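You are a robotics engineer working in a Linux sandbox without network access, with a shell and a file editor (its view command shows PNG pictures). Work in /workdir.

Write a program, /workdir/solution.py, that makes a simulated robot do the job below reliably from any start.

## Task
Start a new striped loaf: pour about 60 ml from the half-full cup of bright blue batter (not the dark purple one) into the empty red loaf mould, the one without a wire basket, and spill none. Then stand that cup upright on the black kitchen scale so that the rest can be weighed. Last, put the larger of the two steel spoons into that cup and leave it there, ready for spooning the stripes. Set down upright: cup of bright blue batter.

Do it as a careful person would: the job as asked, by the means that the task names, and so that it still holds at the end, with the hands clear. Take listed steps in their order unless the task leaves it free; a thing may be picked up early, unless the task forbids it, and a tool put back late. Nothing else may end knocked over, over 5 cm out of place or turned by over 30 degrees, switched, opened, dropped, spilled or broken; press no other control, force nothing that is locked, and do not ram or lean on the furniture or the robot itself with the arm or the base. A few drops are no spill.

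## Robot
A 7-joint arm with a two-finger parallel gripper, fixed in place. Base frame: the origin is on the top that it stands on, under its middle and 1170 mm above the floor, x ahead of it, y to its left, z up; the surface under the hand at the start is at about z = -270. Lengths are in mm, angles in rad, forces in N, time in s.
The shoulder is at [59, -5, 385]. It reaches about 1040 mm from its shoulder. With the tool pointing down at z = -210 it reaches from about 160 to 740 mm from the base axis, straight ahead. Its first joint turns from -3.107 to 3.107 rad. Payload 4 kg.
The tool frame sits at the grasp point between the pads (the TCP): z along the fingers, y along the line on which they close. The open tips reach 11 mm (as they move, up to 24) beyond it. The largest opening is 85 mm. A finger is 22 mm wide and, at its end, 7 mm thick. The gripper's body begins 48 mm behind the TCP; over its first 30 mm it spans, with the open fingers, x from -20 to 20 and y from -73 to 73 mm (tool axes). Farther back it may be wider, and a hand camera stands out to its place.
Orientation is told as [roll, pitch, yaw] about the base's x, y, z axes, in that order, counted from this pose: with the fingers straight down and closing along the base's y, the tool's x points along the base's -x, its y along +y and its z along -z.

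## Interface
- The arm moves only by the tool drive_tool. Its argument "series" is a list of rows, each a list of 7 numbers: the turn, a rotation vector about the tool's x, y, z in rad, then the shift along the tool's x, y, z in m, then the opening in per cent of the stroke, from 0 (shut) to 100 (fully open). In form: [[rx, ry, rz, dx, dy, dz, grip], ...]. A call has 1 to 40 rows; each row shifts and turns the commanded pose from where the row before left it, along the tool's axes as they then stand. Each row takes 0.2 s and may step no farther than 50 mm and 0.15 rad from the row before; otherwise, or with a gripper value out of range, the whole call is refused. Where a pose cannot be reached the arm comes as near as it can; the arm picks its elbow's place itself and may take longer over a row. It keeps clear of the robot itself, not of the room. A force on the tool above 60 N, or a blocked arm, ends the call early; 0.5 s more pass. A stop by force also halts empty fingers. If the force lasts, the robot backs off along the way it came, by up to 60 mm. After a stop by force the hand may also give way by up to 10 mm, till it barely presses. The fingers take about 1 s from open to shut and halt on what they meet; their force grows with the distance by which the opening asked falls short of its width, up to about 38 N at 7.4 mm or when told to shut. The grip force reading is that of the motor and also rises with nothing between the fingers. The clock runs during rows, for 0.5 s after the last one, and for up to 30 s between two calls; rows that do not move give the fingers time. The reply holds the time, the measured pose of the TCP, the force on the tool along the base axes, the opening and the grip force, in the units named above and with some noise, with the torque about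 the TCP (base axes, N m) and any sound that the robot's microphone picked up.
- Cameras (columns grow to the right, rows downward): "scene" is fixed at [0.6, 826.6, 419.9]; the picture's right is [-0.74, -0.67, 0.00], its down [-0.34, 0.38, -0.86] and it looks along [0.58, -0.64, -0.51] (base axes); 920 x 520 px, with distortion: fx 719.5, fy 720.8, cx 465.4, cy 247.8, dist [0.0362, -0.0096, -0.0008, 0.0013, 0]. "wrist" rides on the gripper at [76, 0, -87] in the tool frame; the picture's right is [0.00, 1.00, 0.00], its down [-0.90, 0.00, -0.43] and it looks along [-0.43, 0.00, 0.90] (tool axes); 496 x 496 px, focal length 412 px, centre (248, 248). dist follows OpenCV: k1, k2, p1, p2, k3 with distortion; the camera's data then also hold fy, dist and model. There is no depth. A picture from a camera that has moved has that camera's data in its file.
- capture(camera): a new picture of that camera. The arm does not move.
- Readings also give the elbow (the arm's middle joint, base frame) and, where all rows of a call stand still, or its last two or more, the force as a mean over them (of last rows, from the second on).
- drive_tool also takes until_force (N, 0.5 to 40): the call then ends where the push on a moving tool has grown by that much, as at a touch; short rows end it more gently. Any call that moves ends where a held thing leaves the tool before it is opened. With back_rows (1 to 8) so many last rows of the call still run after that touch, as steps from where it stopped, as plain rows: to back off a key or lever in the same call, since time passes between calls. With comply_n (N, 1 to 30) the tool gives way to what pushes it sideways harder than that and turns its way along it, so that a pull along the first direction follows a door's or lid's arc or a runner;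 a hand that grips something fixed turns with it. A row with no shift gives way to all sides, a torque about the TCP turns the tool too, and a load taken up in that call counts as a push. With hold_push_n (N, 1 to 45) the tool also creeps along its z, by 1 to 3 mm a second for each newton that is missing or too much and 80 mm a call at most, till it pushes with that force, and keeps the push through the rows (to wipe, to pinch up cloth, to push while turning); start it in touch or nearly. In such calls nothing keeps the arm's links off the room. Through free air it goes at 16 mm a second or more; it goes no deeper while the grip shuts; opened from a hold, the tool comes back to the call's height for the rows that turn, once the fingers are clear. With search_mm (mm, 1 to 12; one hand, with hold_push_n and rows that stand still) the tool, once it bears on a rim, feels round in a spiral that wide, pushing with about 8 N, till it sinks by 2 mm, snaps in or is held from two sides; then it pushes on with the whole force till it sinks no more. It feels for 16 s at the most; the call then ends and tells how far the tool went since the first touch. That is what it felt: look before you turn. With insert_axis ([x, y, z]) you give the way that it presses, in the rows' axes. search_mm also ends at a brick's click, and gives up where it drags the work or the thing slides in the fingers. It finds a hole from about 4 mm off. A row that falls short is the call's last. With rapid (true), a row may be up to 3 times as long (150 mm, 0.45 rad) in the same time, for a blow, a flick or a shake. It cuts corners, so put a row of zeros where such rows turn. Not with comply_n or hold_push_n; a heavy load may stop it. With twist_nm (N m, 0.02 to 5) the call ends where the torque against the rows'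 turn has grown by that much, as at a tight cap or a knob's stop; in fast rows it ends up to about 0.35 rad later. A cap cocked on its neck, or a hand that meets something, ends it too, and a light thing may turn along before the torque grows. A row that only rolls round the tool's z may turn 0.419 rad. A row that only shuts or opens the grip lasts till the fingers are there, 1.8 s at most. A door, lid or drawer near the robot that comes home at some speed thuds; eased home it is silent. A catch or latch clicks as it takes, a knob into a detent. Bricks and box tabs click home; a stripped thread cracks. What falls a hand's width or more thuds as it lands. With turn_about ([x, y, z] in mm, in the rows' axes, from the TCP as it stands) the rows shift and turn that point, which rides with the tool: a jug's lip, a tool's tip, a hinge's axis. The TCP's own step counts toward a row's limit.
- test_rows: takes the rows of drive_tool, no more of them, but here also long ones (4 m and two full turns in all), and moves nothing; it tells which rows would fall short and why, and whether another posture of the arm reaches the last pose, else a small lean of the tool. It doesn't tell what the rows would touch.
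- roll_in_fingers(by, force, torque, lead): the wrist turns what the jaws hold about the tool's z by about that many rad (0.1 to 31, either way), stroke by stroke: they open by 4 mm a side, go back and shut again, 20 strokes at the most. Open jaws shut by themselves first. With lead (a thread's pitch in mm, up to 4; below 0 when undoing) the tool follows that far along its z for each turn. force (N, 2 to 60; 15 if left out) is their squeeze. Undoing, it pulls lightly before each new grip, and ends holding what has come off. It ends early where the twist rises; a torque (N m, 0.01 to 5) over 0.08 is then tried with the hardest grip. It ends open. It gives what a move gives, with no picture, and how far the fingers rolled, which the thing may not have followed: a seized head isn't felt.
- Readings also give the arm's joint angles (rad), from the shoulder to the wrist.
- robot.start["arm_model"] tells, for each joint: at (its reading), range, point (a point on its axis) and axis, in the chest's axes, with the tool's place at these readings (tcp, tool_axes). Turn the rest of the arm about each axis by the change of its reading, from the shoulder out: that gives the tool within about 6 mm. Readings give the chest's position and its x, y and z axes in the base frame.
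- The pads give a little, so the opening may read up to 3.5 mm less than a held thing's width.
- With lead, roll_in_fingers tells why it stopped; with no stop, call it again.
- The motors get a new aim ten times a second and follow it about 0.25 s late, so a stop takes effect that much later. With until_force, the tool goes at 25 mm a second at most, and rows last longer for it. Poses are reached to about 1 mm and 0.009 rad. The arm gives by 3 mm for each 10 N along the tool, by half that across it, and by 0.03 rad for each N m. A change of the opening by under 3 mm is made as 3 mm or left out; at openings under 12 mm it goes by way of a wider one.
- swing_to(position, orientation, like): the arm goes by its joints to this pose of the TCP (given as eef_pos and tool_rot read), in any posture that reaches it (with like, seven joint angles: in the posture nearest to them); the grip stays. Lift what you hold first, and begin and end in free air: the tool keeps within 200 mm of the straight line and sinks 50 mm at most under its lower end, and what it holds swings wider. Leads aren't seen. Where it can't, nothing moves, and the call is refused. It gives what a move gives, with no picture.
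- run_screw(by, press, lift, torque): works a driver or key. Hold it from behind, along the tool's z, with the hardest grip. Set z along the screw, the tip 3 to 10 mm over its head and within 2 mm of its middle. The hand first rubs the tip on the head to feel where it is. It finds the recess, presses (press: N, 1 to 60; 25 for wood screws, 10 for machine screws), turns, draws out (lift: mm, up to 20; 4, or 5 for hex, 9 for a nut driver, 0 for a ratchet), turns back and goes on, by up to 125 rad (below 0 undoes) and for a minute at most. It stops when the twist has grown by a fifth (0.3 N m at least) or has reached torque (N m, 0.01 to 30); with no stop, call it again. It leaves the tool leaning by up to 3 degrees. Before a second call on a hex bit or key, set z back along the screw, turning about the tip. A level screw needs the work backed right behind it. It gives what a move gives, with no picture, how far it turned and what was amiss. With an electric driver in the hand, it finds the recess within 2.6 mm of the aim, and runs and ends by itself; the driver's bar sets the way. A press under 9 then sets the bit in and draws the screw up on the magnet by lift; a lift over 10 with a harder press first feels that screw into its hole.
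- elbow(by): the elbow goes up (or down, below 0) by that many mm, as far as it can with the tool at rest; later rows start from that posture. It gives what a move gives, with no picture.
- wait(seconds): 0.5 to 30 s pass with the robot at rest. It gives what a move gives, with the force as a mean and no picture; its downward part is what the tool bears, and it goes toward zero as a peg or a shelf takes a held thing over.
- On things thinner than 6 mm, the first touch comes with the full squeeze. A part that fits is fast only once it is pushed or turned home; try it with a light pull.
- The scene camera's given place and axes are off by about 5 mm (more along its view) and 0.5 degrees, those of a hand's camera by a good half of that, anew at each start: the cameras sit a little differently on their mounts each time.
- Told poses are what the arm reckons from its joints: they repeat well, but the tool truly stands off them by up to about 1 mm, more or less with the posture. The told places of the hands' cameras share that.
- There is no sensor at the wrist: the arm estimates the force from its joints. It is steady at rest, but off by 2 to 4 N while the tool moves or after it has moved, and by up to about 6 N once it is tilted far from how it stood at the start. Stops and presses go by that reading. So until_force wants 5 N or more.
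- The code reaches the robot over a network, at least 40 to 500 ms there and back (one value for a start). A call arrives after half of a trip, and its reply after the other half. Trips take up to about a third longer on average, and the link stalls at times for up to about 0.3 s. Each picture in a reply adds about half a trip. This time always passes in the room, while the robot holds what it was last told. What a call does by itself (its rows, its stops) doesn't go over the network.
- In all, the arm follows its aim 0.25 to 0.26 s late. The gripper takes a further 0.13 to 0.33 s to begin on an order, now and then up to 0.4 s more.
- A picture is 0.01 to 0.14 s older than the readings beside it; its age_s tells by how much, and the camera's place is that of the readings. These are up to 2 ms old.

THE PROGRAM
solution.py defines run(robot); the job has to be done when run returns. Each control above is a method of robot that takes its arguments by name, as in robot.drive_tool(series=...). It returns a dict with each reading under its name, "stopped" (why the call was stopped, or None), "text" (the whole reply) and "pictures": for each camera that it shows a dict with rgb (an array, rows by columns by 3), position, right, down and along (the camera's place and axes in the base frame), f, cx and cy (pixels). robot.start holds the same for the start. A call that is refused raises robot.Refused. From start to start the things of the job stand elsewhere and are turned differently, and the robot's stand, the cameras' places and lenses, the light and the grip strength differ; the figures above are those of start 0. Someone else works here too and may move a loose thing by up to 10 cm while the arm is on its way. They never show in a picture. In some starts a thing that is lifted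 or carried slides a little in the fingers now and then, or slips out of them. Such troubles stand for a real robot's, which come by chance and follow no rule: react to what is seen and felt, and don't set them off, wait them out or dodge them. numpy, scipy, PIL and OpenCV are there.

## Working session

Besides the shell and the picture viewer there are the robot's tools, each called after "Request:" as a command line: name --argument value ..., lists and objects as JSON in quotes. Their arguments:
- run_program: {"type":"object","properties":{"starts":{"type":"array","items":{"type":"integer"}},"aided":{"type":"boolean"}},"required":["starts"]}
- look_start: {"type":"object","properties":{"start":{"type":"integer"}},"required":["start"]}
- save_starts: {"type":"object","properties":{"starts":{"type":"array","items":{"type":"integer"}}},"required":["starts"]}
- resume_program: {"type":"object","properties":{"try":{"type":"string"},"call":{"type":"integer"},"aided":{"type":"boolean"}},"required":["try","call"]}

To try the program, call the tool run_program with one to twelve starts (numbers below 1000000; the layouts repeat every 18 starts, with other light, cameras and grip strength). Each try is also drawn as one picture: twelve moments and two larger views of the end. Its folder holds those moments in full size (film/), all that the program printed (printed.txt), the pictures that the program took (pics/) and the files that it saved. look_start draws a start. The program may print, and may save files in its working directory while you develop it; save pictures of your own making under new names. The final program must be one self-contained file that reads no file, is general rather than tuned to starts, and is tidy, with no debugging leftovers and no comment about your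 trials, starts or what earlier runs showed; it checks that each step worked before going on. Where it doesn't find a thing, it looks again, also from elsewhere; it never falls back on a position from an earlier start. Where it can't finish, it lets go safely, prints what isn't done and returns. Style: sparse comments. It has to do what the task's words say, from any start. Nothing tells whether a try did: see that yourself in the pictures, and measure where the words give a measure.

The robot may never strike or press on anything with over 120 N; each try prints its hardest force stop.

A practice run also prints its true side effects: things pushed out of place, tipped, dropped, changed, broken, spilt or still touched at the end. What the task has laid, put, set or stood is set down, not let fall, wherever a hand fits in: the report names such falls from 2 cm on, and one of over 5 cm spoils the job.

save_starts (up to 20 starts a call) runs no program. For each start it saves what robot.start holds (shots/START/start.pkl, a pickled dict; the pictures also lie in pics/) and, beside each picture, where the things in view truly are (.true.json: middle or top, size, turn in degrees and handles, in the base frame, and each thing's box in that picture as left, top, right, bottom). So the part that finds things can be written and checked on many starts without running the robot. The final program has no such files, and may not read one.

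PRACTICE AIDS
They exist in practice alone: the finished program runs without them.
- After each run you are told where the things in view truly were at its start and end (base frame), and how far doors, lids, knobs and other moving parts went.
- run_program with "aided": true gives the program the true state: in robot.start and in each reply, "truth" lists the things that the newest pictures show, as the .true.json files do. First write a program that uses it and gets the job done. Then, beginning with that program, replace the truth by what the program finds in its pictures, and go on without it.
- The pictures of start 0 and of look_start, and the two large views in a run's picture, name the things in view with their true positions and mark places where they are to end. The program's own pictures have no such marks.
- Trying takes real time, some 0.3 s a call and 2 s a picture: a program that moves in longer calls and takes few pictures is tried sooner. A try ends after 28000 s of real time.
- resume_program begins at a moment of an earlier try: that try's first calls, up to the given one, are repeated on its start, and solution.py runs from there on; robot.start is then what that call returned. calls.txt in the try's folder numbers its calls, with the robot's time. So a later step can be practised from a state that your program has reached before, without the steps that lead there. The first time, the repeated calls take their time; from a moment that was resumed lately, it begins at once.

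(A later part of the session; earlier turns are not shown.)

View /tmp/m.png

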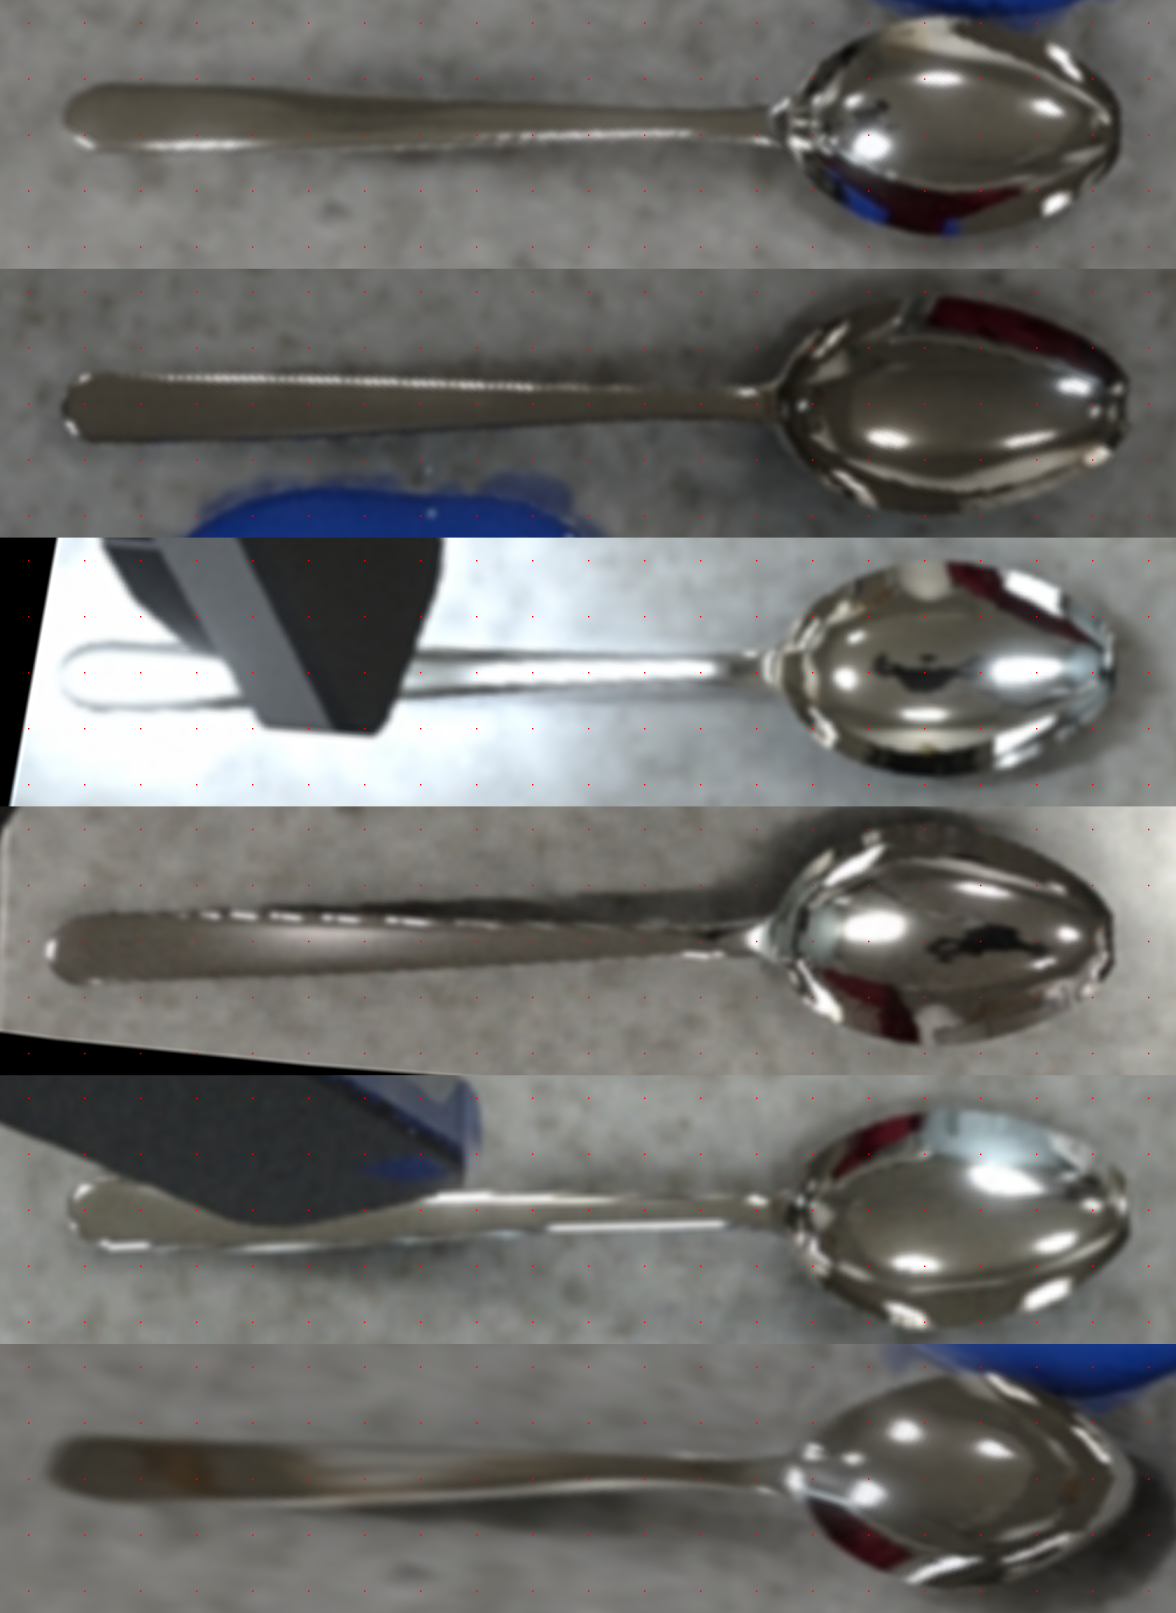

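```bash
cd /workdir && ls && cat build.sh && wc -l src/*.py dev/*.py && cat src/a_kin.py src/b_arm.py
```

```text
build.sh
dev
pics
runs
shots
solution.py
src
start0
#!/bin/sh
cd /workdir && cat src/[a-f]_*.py dev/log.py dev/$1.py > solution.py
if [ -n "$2" ]; then echo "STATE='$(base64 -w0 $2)'" >> solution.py; fi
python3 -c "import ast;ast.parse(open('solution.py').read())"
  131 src/a_kin.py
  166 src/b_arm.py
  173 src/c_see.py
   89 src/d_cup.py
  175 src/e_job.py
    9 dev/b1.py
   11 dev/c1.py
   12 dev/crop.py
   14 dev/e1.py
   27 dev/e10.py
   19 dev/e11.py
   12 dev/e12.py
   10 dev/e13.py
    9 dev/e2.py
   15 dev/e3.py
   22 dev/e4.py
   19 dev/e5.py
   28 dev/e6.py
   12 dev/e7.py
   22 dev/e8.py
   11 dev/e9.py
   27 dev/f1.py
   15 dev/f2.py
   14 dev/f3.py
   13 dev/f4.py
   16 dev/f5.py
   13 dev/g1.py
   21 dev/g2.py
   13 dev/g3.py
   17 dev/h.py
   13 dev/k1.py
   24 dev/k10.py
   18 dev/k11.py
   14 dev/k2.py
   12 dev/k3.py
   10 dev/k4.py
   19 dev/k5.py
    9 dev/k6.py
   24 dev/k7.py
   10 dev/k8.py
   14 dev/k9.py
   48 dev/kin.py
   44 dev/lib0.py
   68 dev/log.py
   11 dev/m1.py
   18 dev/m2.py
    1 dev/model.py
   10 dev/mont.py
    7 dev/mont2.py
   11 dev/s1.py
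   14 dev/show.py
    3 dev/sub.py
   23 dev/t1.py
    9 dev/t2.py
   15 dev/t3.py
   10 dev/t4.py
   11 dev/tab.py
   14 dev/tab2.py
    4 dev/table.py
   17 dev/tri.py
   65 dev/vis0.py
 1705 total
"""Pour 60 ml of blue batter into the empty mould, stand the cup on the scale, put the large spoon in it."""
import cv2
import numpy as np
from scipy.ndimage import map_coordinates
from scipy.optimize import least_squares, minimize
from scipy.spatial.transform import Rotation

rad = np.radians
UP = np.array([0.0, 0.0, 1.0])
TOOL_DOWN = np.diag([-1.0, 1.0, -1.0])
COUNTER = -270.0
MOULD_TOP, PAN_TOP = COUNTER + 95, COUNTER + 19


class Trouble(Exception):
    """A step that cannot be completed."""


class Slipped(Trouble):
    """The thing in the fingers, or about to be, is no longer where it should be."""


def unit(v):
    return v / np.linalg.norm(v, axis=-1, keepdims=True)


def turn(vector):
    return Rotation.from_rotvec(vector).as_matrix()


def turn_between(a, b):
    return Rotation.from_matrix(b @ a.T).as_rotvec()


def heading(azimuth):
    return np.array([np.cos(azimuth), np.sin(azimuth), 0.0])


def wrap(angle):
    return (angle + np.pi) % (2 * np.pi) - np.pi


def bearing(point):
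    return np.arctan2(point[1], point[0] - 60)


def aim(azimuth, dip, roll=0.0):
    """Tool axes with the fingers dipping below the heading and, unrolled, the camera on top."""
    z = np.cos(dip) * heading(azimuth) - np.sin(dip) * UP
    x = np.sin(dip) * heading(azimuth) + np.cos(dip) * UP
    return np.column_stack([x, np.cross(z, x), z]) @ turn([0, 0, roll])


def line(start, goal, speed, spin):
    """Poses 0.2 s apart on a straight line, eased at both ends."""
    shift, twist = goal[0] - start[0], turn_between(start[1], goal[1])
    count = int(np.ceil(7.5 * max(np.linalg.norm(shift) / speed, np.linalg.norm(twist) / spin, 0.1)))
    u = np.arange(1, count + 1) / count
    return [(start[0] + k * shift, turn(k * twist) @ start[1]) for k in u * u * (3 - 2 * u)]


class Kinematics:
    def __init__(self, start):
        model = start["arm_model"]
        chest, origin = np.array(start["chest axes"]).T, np.array(start["chest position"])
        self.at = np.array(model["at"])
        self.low, self.high = np.array(model["range"]).T
        self.points = np.array(model["point"]) @ chest.T + origin
        self.axes = unit(np.array(model["axis"]) @ chest.T)
        self.tcp = chest @ model["tcp"] + origin
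        self.tool = Rotation.from_matrix(chest @ np.array(model["tool_axes"]).T).as_matrix()
        tcp, tool, points, axes = self.forward(np.zeros(7))
        self.shoulder = np.array([*points[0, :2], points[1, 2]])
        self.upper, self.fore, self.hand = np.diff([points[1, 2], points[3, 2], points[5, 2], tcp[2]])
        self.wrist_signs = np.sign(np.diag(axes[4:] @ tool[:, [2, 1, 2]]))

    def forward(self, q):
        """TCP, tool axes, and a point on and the direction of each joint's axis."""
        R, shift = np.eye(3), np.zeros(3)
        points, axes = np.zeros((7, 3)), np.zeros((7, 3))
        for i, step in enumerate(turn(self.axes * (q - self.at)[:, None])):
            points[i], axes[i] = R @ self.points[i] + shift, R @ self.axes[i]
            R = R @ step
            shift = points[i] - R @ self.points[i]
        return R @ self.tcp + shift, R @ self.tool, points, axes

    def solve(self, p, R, q):
        """The joint angles nearest to q that reach the pose, or None."""
        low, high = self.low + 0.04, self.high - 0.04
        for _ in range(25):
            tcp, tool, points, axes = self.forward(q)
            error = np.r_[(p - tcp) / 400, turn_between(tool, R)]
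            if np.abs(error).max() < 1e-3:
                return q
            J = np.vstack([np.cross(axes, tcp - points).T / 400, axes.T])
            for _ in range(2):
                step = J.T @ np.linalg.solve(J @ J.T + 5e-4 * np.eye(6), error)
                J[:, ((q <= low) & (step < 0)) | ((q >= high) & (step > 0))] = 0
            q = np.clip(q + step * min(1, 0.3 / (np.abs(step).max() + 1e-9)), low, high)
        return None

    def mirror(self, q):
        """The same posture with the shoulder turned the way it was at the start."""
        return np.r_[wrap(q[0] + np.pi), -q[1], wrap(q[2] + np.pi), q[3:]] if self.at[1] < 0 else q

    def postures(self, p, R, swivel):
        """Both wrist solutions with the elbow swung out of the vertical plane by the swivel angle."""
        reach = p - self.hand * R[:, 2] - self.shoulder
        span, way = np.linalg.norm(reach), unit(reach)
        if span > self.upper + self.fore - 4:
            return []
        along = (span ** 2 + self.upper ** 2 - self.fore ** 2) / (2 * span)
        out = turn(-swivel * way) @ unit(UP - way * way[2])
        elbow = along * way + np.sqrt(max(self.upper ** 2 - along ** 2, 0)) * out
        q = np.zeros(7)
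        q[:2] = np.arctan2(elbow[1], elbow[0]), np.arccos(elbow[2] / self.upper)
        fore = (turn(q[0] * UP) @ turn([0, q[1], 0])).T @ unit(reach - elbow)
        q[2:4] = -np.arctan2(fore[1], fore[0]), np.arccos(fore[2])
        q = self.mirror(q)
        rest = self.forward(q)[1].T @ R
        first, last = np.arctan2(rest[1, 2], rest[0, 2]), np.arctan2(rest[2, 1], -rest[2, 0])
        bend = np.arccos(np.clip(rest[2, 2], -1, 1))
        found = []
        for wrist in ((first, bend, last), (first + np.pi, -bend, last + np.pi)):
            guess = np.r_[q[:4], wrap(np.array(wrist)) * self.wrist_signs]
            if self.margin(guess) > 0:
                found.append(self.solve(p, R, guess))
        return [q for q in found if q is not None]

    def margin(self, q):
        return np.minimum(q - self.low, self.high - q).min()


class Box:
    """An upright box: middle, half sizes, the heading of its first side and the radius of its corners."""

    def __init__(self, middle, half, yaw=0.0, corner=0.0):
        self.middle, self.half, self.yaw, self.corner = np.array(middle, float), np.array(half, float), yaw, corner
        self.axes = turn(yaw * UP)

    @classmethod
    def between(cls, low, high):
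        return cls(np.add(high, low) / 2, np.subtract(high, low) / 2)

    def distance(self, points):
        beyond = np.abs((points - self.middle) @ self.axes) - self.half
        aside = np.linalg.norm(np.maximum(beyond[..., :2] + self.corner, 0), axis=-1) - self.corner
        return np.hypot(np.maximum(aside, 0), np.maximum(beyond[..., 2], 0))

    def corners(self):
        return self.middle + (np.mgrid[-1:2:2, -1:2:2, -1:2:2].reshape(3, -1).T * self.half) @ self.axes.T


LAMP = Box.between([225, -200, 560], [500, 240, 1500])
KEEP_OUT = [LAMP,
            Box.between([-500, -400, COUNTER], [195, 210, 10]),
            Box.between([195, -400, COUNTER], [1200, -45, -40]),
            Box.between([515, -45, COUNTER], [1200, 215, -155]),
            Box.between([-500, -400, -1200], [1500, 660, COUNTER])]
CROWDED = Box.between([-500, -400, COUNTER], [1500, 660, -140])
CAMERA = np.array([76.0, 0.0, -87.0])
HAND = np.array([[0, 0, z, 47] for z in (-309, -260, -210, -160)] + [[0, 0, -105, 41]]
                + [[76, y, -102, 19] for y in (-30, 0, 30)] + [[0, y, -62, 20] for y in (-50, 50)], float)


class Arm:
    def __init__(self, robot):
        self.robot = robot
        self.kin = Kinematics(robot.start)
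        self.opening, self.mount = 85.0, np.zeros(3)
        self.read(robot.start)

    def read(self, reply):
        self.p = np.array(reply["eef_pos"], float)
        self.R = Rotation.from_euler("xyz", reply["tool_rot"]).as_matrix() @ TOOL_DOWN
        self.q = np.array(reply["joint angles"], float)
        self.gap, self.squeeze = reply["finger_gap"], reply["grasp_force"]
        self.force, self.stopped = np.array(reply["wrist_force"], float), reply["stopped"]

    def rows(self, poses):
        p, R, series = self.p, self.R, []
        for p_next, R_next in poses:
            step = np.r_[R.T @ turn_between(R, R_next), R.T @ (p_next - p) / 1000, self.opening / 0.85]
            series.append(np.minimum(step, 100).tolist())
            p, R = p_next, R_next
        return series

    def follow(self, poses, **stops):
        """Drive through the poses; False if the arm was stopped on the way."""
        for first in range(0, len(poses), 40):
            self.read(self.robot.drive_tool(series=self.rows(poses[first:first + 40]), **stops))
            if self.stopped:
                return False
        return True

    def move(self, p, R=None, speed=150, spin=0.5, **stops):
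        goal = (np.array(p, float), self.R if R is None else R)
        return self.follow(line((self.p, self.R), goal, speed, spin), **stops)

    def jaws(self, opening, rows=2):
        self.opening = float(np.clip(opening, 0, 85))
        self.follow([(self.p, self.R)] * rows)

    def raise_elbow(self):
        self.read(self.robot.elbow(by=150))

    def wait(self, seconds):
        self.read(self.robot.wait(seconds=seconds))

    def look(self, camera="wrist"):
        view = View(self.robot.capture(camera=camera)["pictures"][camera], self.p, self.R)
        if camera == "wrist":
            view.origin = self.p + self.R @ CAMERA + self.mount @ view.axes
            inner, tip = self.gap / 2 - 1, 27 - 0.15 * self.gap
            finger = np.array([[x, y, z] for x in (-13, 13)
                               for y, z in ((inner, tip), (inner + 12, tip), (inner, -60), (inner + 36, -45))])
            for side in (-1, 1):
                view.hide(self.p + (finger * [1, side, 1]) @ self.R.T)
        else:
            for point, radius in zip(*self.body(self.q)):
                view.hide(point + 1.3 * radius * ring(unit(point - view.origin), np.linspace(0, 6, 12)))
        return view

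    def body(self, q, fingers=True):
        """Balls that stand for the links, the hand and its camera."""
        p, R, joints, _ = self.kin.forward(q)
        hand = np.vstack([HAND, [[0, -48, 0, 14], [0, 48, 0, 14]]]) if fingers else HAND
        links = np.vstack([np.linspace(joints[1], joints[3], 6), np.linspace(joints[3], joints[5], 5)])
        return np.vstack([links, p + hand[:, :3] @ R.T]), np.r_[np.full(11, 55.0), hand[:, 3]]

    def clearance(self, q, boxes=(), fingers=True):
        points, radii = self.body(q, fingers)
        return min((box.distance(points) - radii).min() for box in (*KEEP_OUT, *boxes))

    def rehearse(self, q, poses, boxes=(), fingers=True):
        """The posture after straight moves from q through the poses; None if they are out of reach or touch a box."""
        last = self.kin.forward(q)[:2]
        for pose in poses:
            for step in line(last, pose, 350, 1.2):
                q = self.kin.solve(*step, q)
                if q is None or abs(q[5]) > 1.9 or q[3] < 0.15 or self.clearance(q, boxes, fingers) < 0:
                    return None
            last = pose
        return q

    def postures(self, p, R, boxes=(), fingers=True):
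        """Postures that reach the pose without touching anything, the most comfortable first."""
        found = []
        for swivel in (0.1, 0.3, 0.55, 0.85, -0.2):
            for q in self.kin.postures(p, R, swivel):
                if abs(q[5]) < 1.85 and self.clearance(q, boxes, fingers) > 3:
                    strain = abs(swivel - 0.1) + 3 * max(0.35 - self.kin.margin(q), 0) + 2 * max(0.3 - abs(q[5]), 0)
                    found.append((strain + 0.1 * np.abs(q - self.q).sum(), q))
        return [q for _, q in sorted(found, key=lambda f: f[0])]

    def swing(self, goal):
        """Go by the joints, in pieces short enough for the arm to take the straight way."""
        for q in np.linspace(self.q, goal, int(np.abs(goal - self.q).max() / 0.9) + 2)[1:]:
            p, R = self.kin.forward(q)[:2]
            angles = Rotation.from_matrix(R @ TOOL_DOWN).as_euler("xyz")
            try:
                self.read(self.robot.swing_to(position=p.tolist(), orientation=angles.tolist(), like=q.tolist()))
            except self.robot.Refused:
                self.move(p, R)
            if self.stopped:
                raise Trouble(f"the arm was stopped: {self.stopped}")

    def hub(self, q):
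        """A posture clear of everything, with the wrist as in q."""
        return self.kin.mirror(np.r_[1.6, 1.4, 0.4, 0.7, q[4:]])

    def go(self, goal):
        """Swing to a posture over the things on the counter, by way of the hub if need be."""
        for route in ([goal], [self.hub(self.q), goal], [self.hub(goal), goal],
                      [self.hub(self.q), self.hub(goal), goal]):
            way = np.vstack([np.linspace(a, b, 16) for a, b in zip([self.q] + route, route)])
            room = [self.clearance(q, [CROWDED]) for q in way]
            if min(room) >= min(25, room[0] - 5, room[-1] - 5):
                break
        for q in route:
            self.swing(q)

    def peer(self, target, azimuth, distance):
        """Look down at a place with the hand camera; None if no posture does that."""
        for dip, turned in ((55, 0), (45, 0), (55, -0.5), (45, 0.5)):
            R = aim(azimuth + turned, rad(dip))
            found = self.postures(target - R @ (CAMERA + distance * np.array([-0.33, 0, 0.94])), R, [CROWDED])
            if found:
                self.go(found[0])
                return self.look()
        return None

    def unfold(self):
        """Bring the elbow out from under or beside the lamp."""
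        if self.kin.forward(self.q)[2][3, 1] < 170 and abs(self.q[1]) > 1.2:
            self.swing(np.r_[self.q[0], np.sign(self.q[1]) * 1.46, self.q[2:]])
        self.swing(self.hub(self.q))
```

```bash
cd /workdir && cat src/c_see.py src/d_cup.py
```

```text
CELL = 2.0
GRID = np.stack(np.meshgrid(np.arange(0, 1050, CELL), np.arange(-50, 750, CELL)), -1)


def at_height(xy, z):
    return np.concatenate([xy, np.full_like(xy[..., :1], z)], -1)


class View:
    """A picture with its camera; what the hand hides of it is masked."""

    def __init__(self, picture, p, R):
        self.rgb = cv2.GaussianBlur(picture["rgb"].astype(np.float32), (0, 0), 0.7)
        self.axes = np.array([picture["right"], picture["down"], picture["along"]], float)
        self.origin = np.array(picture["position"], float)
        self.focal = np.array([picture["f"], picture.get("fy", picture["f"])])
        self.centre = np.array([picture["cx"], picture["cy"]]) - 0.5
        self.dist = picture.get("dist")
        self.p, self.R = p, R
        self.clear = np.ones(self.rgb.shape[:2], np.float32)

    def pixels(self, points):
        local = (points - self.origin) @ self.axes.T
        flat = np.clip(local[..., :2] / np.maximum(local[..., 2:], 1), -3, 3)
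        if self.dist is not None:
            r2 = np.minimum((flat ** 2).sum(-1, keepdims=True), 1.2)
            flat = flat * (1 + self.dist[0] * r2 + self.dist[1] * r2 ** 2)
        return self.focal * flat + self.centre

    def rays(self, pixels):
        flat = (pixels - self.centre) / self.focal
        return np.concatenate([flat, np.ones_like(flat[..., :1])], -1) @ self.axes

    def hide(self, points):
        hull = cv2.convexHull(self.pixels(points).astype(np.int32))
        cv2.fillConvexPoly(self.clear, hull, 0)

    def sample(self, image, points):
        return pick(image, self.pixels(points))

    def map(self, image, z):
        """The image as it would lie on the level plane z; zero where unseen."""
        return cv2.remap(image * self.clear, self.pixels(at_height(GRID, z)).astype(np.float32), None, cv2.INTER_LINEAR)

    def redness(self):
        r, g, b = cv2.split(cv2.GaussianBlur(self.rgb, (0, 0), 1))
        return np.clip(((r - np.maximum(g, b)) / (r + 8) - 0.22) * 12, -1, 1)

    def blueness(self):
        r, g, b = cv2.split(self.rgb)
        return np.clip(np.minimum((b - np.maximum(r, g)) / (b + 20) - 0.25, (g - r) / (b + 20) - 0.08) * 15, -1, 1)

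    def counter_grey(self):
        """Brightness of the bare counter."""
        grey = self.rgb.mean(2)
        plain = (np.ptp(self.rgb, axis=2) < 0.15 * grey) & (self.clear > 0)
        return np.percentile(grey[plain], 60) if plain.any() else 128.0

    def glare(self):
        return self.rgb.min(2) > min(1.3 * self.counter_grey(), 215)


def ring(axis, angles):
    """Unit vectors round an axis."""
    first = unit(np.cross([0.6, 0.8, 0.0], axis))
    return np.cos(angles)[:, None] * first + np.sin(angles)[:, None] * np.cross(axis, first)


def pick(image, pixels):
    return map_coordinates(image, [pixels[..., 1], pixels[..., 0]], order=1)


def find_mount(views):
    """Offset of the hand camera from its told place, from the outline of the open fingers."""
    view = views[0]
    light = np.log(np.max([v.rgb.mean(2) for v in views], 0) + 20)
    outline = np.vstack([np.linspace([6, 0, 11], [-5, 0, 11], 8), np.linspace([-11, 0, 2], [-11, 0, -16], 8)])
    free, pad = (np.vstack([outline + [0, side * y, 0] for side in (-1, 1)]) @ view.R.T + view.p for y in (42.4, 43.2))

    def contrast(offsets):
        shift = (offsets @ view.axes)[..., None, :]
        return (view.sample(light, free - shift) - view.sample(light, pad - shift)).mean(-1)

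    offsets = np.mgrid[-8:8.1:0.5, -9:9.1:0.75, -20:20.1:1].reshape(3, -1).T
    return minimize(lambda x: -contrast(x), offsets[contrast(offsets).argmax()], method="Nelder-Mead").x


def match(maps, parts, reach, yaws):
    """Place, heading and score where the parts of a shape, each on its own map, fit best."""
    x, y = np.meshgrid(*[np.arange(-(reach // CELL), reach // CELL + 1) * CELL] * 2)
    seen = np.argwhere(maps[0] != 0)
    if not len(seen):
        return GRID[0, 0], 0.0, -1.0
    window = tuple(slice(low, high + 1) for low, high in zip(seen.min(0), seen.max(0)))

    def best(yaw):
        masks = parts(x * np.cos(yaw) + y * np.sin(yaw), y * np.cos(yaw) - x * np.sin(yaw))
        scores = [cv2.filter2D(evidence[window], -1, mask.astype(np.float32), borderType=cv2.BORDER_CONSTANT)
                  for evidence, mask in zip(maps, masks)]
        score = (np.min(scores, 0) + np.mean(scores, 0)) / 4
        return GRID[window].reshape(-1, 2)[score.argmax()], yaw, float(score.max())

    fit = max(map(best, yaws), key=lambda fit: fit[2])
    if len(yaws) > 1:
        fit = max(map(best, fit[1] + (yaws[1] - yaws[0]) * np.linspace(-0.75, 0.75, 7)), key=lambda fit: fit[2])
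    return fit


def contrast_mask(inside, around):
    """Weights for the mean over one area less the mean over another."""
    return inside / inside.sum() - around / around.sum()


def outlined(distance, band):
    return contrast_mask(distance < 0, (distance >= 0) & (distance < band))


def find_mould(views):
    """The empty mould is red all over, both at the height of its rim and of its foot."""
    reds = [(view, view.redness()) for view in views]
    maps = [np.minimum(view.map(red, MOULD_TOP), view.map(red, COUNTER + 5)) for view, red in reds]
    evidence = np.clip(sum(maps), -1, 1)
    xy, yaw, score = match([evidence], lambda u, v: [outlined(np.maximum(abs(u) - 154, abs(v) - 52), 12)], 180,
                           rad(np.arange(-90, 90, 6)))
    return Box([*xy, (COUNTER + MOULD_TOP) / 2], [154, 52, (MOULD_TOP - COUNTER) / 2], yaw), score


def find_scale(views):
    """The scale is a black slab with a pale display near one end; its heading points to that end."""
    maps = []
    for view in views:
        r, g, b = cv2.split(view.rgb)
        dark = np.clip((0.62 - view.rgb.mean(2) / view.counter_grey()) * 8, -1, 1)
        dark[view.glare() | (view.redness() > 0) | (view.blueness() > 0)] = -1e-3
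        display = np.clip(((g - (r + b) / 2) / (g + 20) - 0.05) * 30, 0, 1)
        maps.append([view.map(dark, PAN_TOP), view.map(display, PAN_TOP)])
    dark, display = np.clip(np.sum(maps, 0), -1, 1)

    def body(u, v):
        return [outlined(np.hypot(np.maximum(abs(u) - 92, 0), np.maximum(abs(v) - 67, 0)) - 18, 12)]

    xy, yaw, score = match([dark], body, 156, rad(np.arange(0, 180, 6)))
    slab = Box([*xy, (COUNTER + PAN_TOP) / 2], [110, 85, (PAN_TOP - COUNTER) / 2], yaw)
    ahead = (GRID - xy) @ heading(yaw)[:2]
    if (display * ahead)[slab.distance(at_height(GRID, PAN_TOP - 1)) <= 0].sum() < 0:
        slab = Box(slab.middle, slab.half, yaw + np.pi)
    return slab, score


def find_spoon(view):
    """The large spoon stands out from the bare counter by its bowl and all along its long handle."""
    size = int(32 * view.focal[0] / (view.origin[2] - COUNTER)) * 2 + 1
    ground = cv2.medianBlur(view.rgb.astype(np.uint8), min(size, 201)).astype(np.float32)
    bare = (np.ptp(ground, axis=2) < 0.3 * ground.mean(2)) & (ground.mean(2) > 0.33 * view.counter_grey())
    change = np.log((view.rgb + 10) / (ground + 10))
    tint = cv2.GaussianBlur(change[..., 0] - change[..., 2], (0, 0), 1.2)
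    grey = np.log(view.rgb.mean(2) + 10)
    detail = cv2.GaussianBlur(np.abs(grey - cv2.GaussianBlur(grey, (0, 0), 2)), (0, 0), 1)
    marks = np.sqrt((change.mean(2) / 0.45) ** 2 + (tint / 0.1) ** 2 + (detail / 0.1) ** 2)
    marks = (np.clip(3 * marks - 1.7, -1, 1) * bare).astype(np.float32)

    def parts(u, v):
        bowl, beside = (np.hypot((u - 64) / 30, v / 19.5) - 1) * 22, abs(v) - (3.9 - u / 42)
        ring, flank = (bowl > 1) & (bowl < 11), (beside > 1.5) & (beside < 10)
        return ([contrast_mask(bowl < 0, ring & side) for side in (v > 8, v < -8, u > 85)]
                + [contrast_mask(span & (beside < 0), span & flank & side)
                   for span in (abs(u + 10) < 35, abs(u + 70) < 25) for side in (v > 0, v < 0)]
                + [contrast_mask((beside < 0) & (abs(u + 82) < 12), (beside < 2) & (abs(u + 106) < 10))])

    bowl, neck, end = (view.map(marks, COUNTER + height) for height in (13, 10, 4))
    return match([bowl] * 3 + [neck] * 2 + [end] * 3, parts, 120, rad(np.arange(-180, 180, 4)))


RIM, CUP_HEIGHT, TAPER = 44.3, 99.0, 0.09
BORE, DEPTH = 42.6, 97.5


def cup_points(rim, axis):
    spokes = ring(axis, np.linspace(0, 2 * np.pi, 24))
    return np.vstack([rim + (RIM + 3) * spokes, rim - CUP_HEIGHT * axis + (RIM - 7) * spokes])


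def fit_rim(view, rim, axis, standing=False):
    """Refine the middle and axis of the cup's rim by the two edges of its bead; also gives the share seen."""
    shade, batter = np.log(view.rgb[..., 0] + 25), view.blueness()
    freedoms = np.eye(6)[:2 if standing else 6]

    def misses(rays, rim, axis):
        spokes = unit(view.origin + rays * ((rim - view.origin) @ axis / (rays @ axis))[:, None] - rim)
        return ((rim + RIM * spokes - view.origin) * unit(np.cross(rays, np.cross(axis, spokes)))).sum(1)

    def moved(change):
        return rim + change[:3], unit(axis + change[3:] / 50)

    for span in (7, 3, 1.2):
        spokes = ring(axis, np.linspace(0, 2 * np.pi, 180, endpoint=False))
        across = unit(np.cross(rim + RIM * spokes - view.origin, np.cross(axis, spokes)))
        strips = (rim + RIM * spokes)[:, None] + across[:, None] * np.arange(-span - 1.5, span + 1.55, 0.1)[:, None]
        profile = cv2.blur(view.sample(shade, strips), (1, 3))
        steps = profile[:, 8:] - profile[:, :-8]
        first, second = steps[:, :-22], steps[:, 22:]
        bead = np.sqrt(np.abs(first * second)) * np.where(first * second < 0, 1, 0.5)
        points = strips[np.arange(180), bead.argmax(1) + 15]
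        inside = (np.abs(view.pixels(points) - view.centre) < view.centre - 8).all(1) & (view.sample(batter, points) < 0)
        rays = (points - view.origin)[inside & (bead.max(1) > 0.04)]
        if len(rays) < 20:
            return rim, axis, 0.0
        x = least_squares(lambda x: np.r_[misses(rays, *moved(x @ freedoms)), 0.01 * x], np.zeros(len(freedoms)),
                          loss="cauchy", f_scale=span / 6).x
        rim, axis = moved(x @ freedoms)
    return rim, axis, (np.abs(misses(rays, rim, axis)) < 0.3).sum() / max(inside.sum(), 100)


def track_rim(view, rim, axis):
    """The rim of the held cup, which may have slid or pitched between the pads; all in the tool's frame."""
    best = rim, axis, 0.0
    for shift in ([0, 0, 0], [7, 0, 0], [0, 0, 8], [-7, 0, 0], [0, 0, -8]):
        for pitch in rad([0, -8, 8, -16, 16]):
            T = view.R @ turn([0, pitch, 0])
            found = fit_rim(view, view.p + T @ (rim + shift), T @ axis)
            if found[2] > best[2]:
                best = view.R.T @ (found[0] - view.p), view.R.T @ found[1], found[2]
        if best[2] > 0.78:
            break
    return best


def cup_box(rim):
    return Box(rim - CUP_HEIGHT / 2 * UP, [RIM + 1, RIM + 1, CUP_HEIGHT / 2], corner=RIM + 1)


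def find_cup(view, floor=COUNTER, blue=True):
    """The rim's middle of a standing cup: a pale ring over a disc that is, or is not, bright blue."""
    ridge = np.clip(cv2.morphologyEx(view.rgb.min(2), cv2.MORPH_TOPHAT, np.ones((9, 9))) / 25, 0.01, 2)
    batter = np.where(view.glare(), np.float32(0.2), view.blueness())

    def parts(u, v):
        r = np.hypot(u, v)
        disc = contrast_mask(r < 35, (r > 60) & (r < 72)) if blue else -1.0 * (r < 35) / (r < 35).sum()
        return disc, contrast_mask(abs(r - RIM) < 2, abs(abs(r - RIM) - 6) < 2)

    xy, _, score = match([view.map(batter, floor + 45), view.map(ridge, floor + CUP_HEIGHT)], parts, 74, [0.0])
    rim, _, seen = fit_rim(view, np.r_[xy, floor + CUP_HEIGHT], UP, standing=True)
    return rim, score if seen > 0.4 else 0.0


def shore_scores(view, rim, depths):
    """For each depth under the rim, how well a level edge of the batter shows there."""
    spokes = ring(UP, np.linspace(0, 2 * np.pi, 120, endpoint=False))
    spokes = spokes[spokes @ (view.origin - rim) < 25]
    shore = rim - depths[:, None, None] * UP + (BORE - TAPER * depths)[:, None, None] * spokes
    above, below = (np.stack([view.sample(view.rgb[..., k], shore + lift * UP) for k in range(3)], -1)
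                    for lift in (0.5, -0.5))
    return (np.minimum(np.linalg.norm(above - below, axis=-1), 20) * view.sample(view.clear, shore)).mean(1)


def volume(depth):
    """Millilitres in the upright cup when the surface lies this far under the rim."""
    top, bottom = BORE - TAPER * np.array([depth, DEPTH])
    return np.pi * (DEPTH - depth) * (top ** 2 + top * bottom + bottom ** 2) / 3000
```

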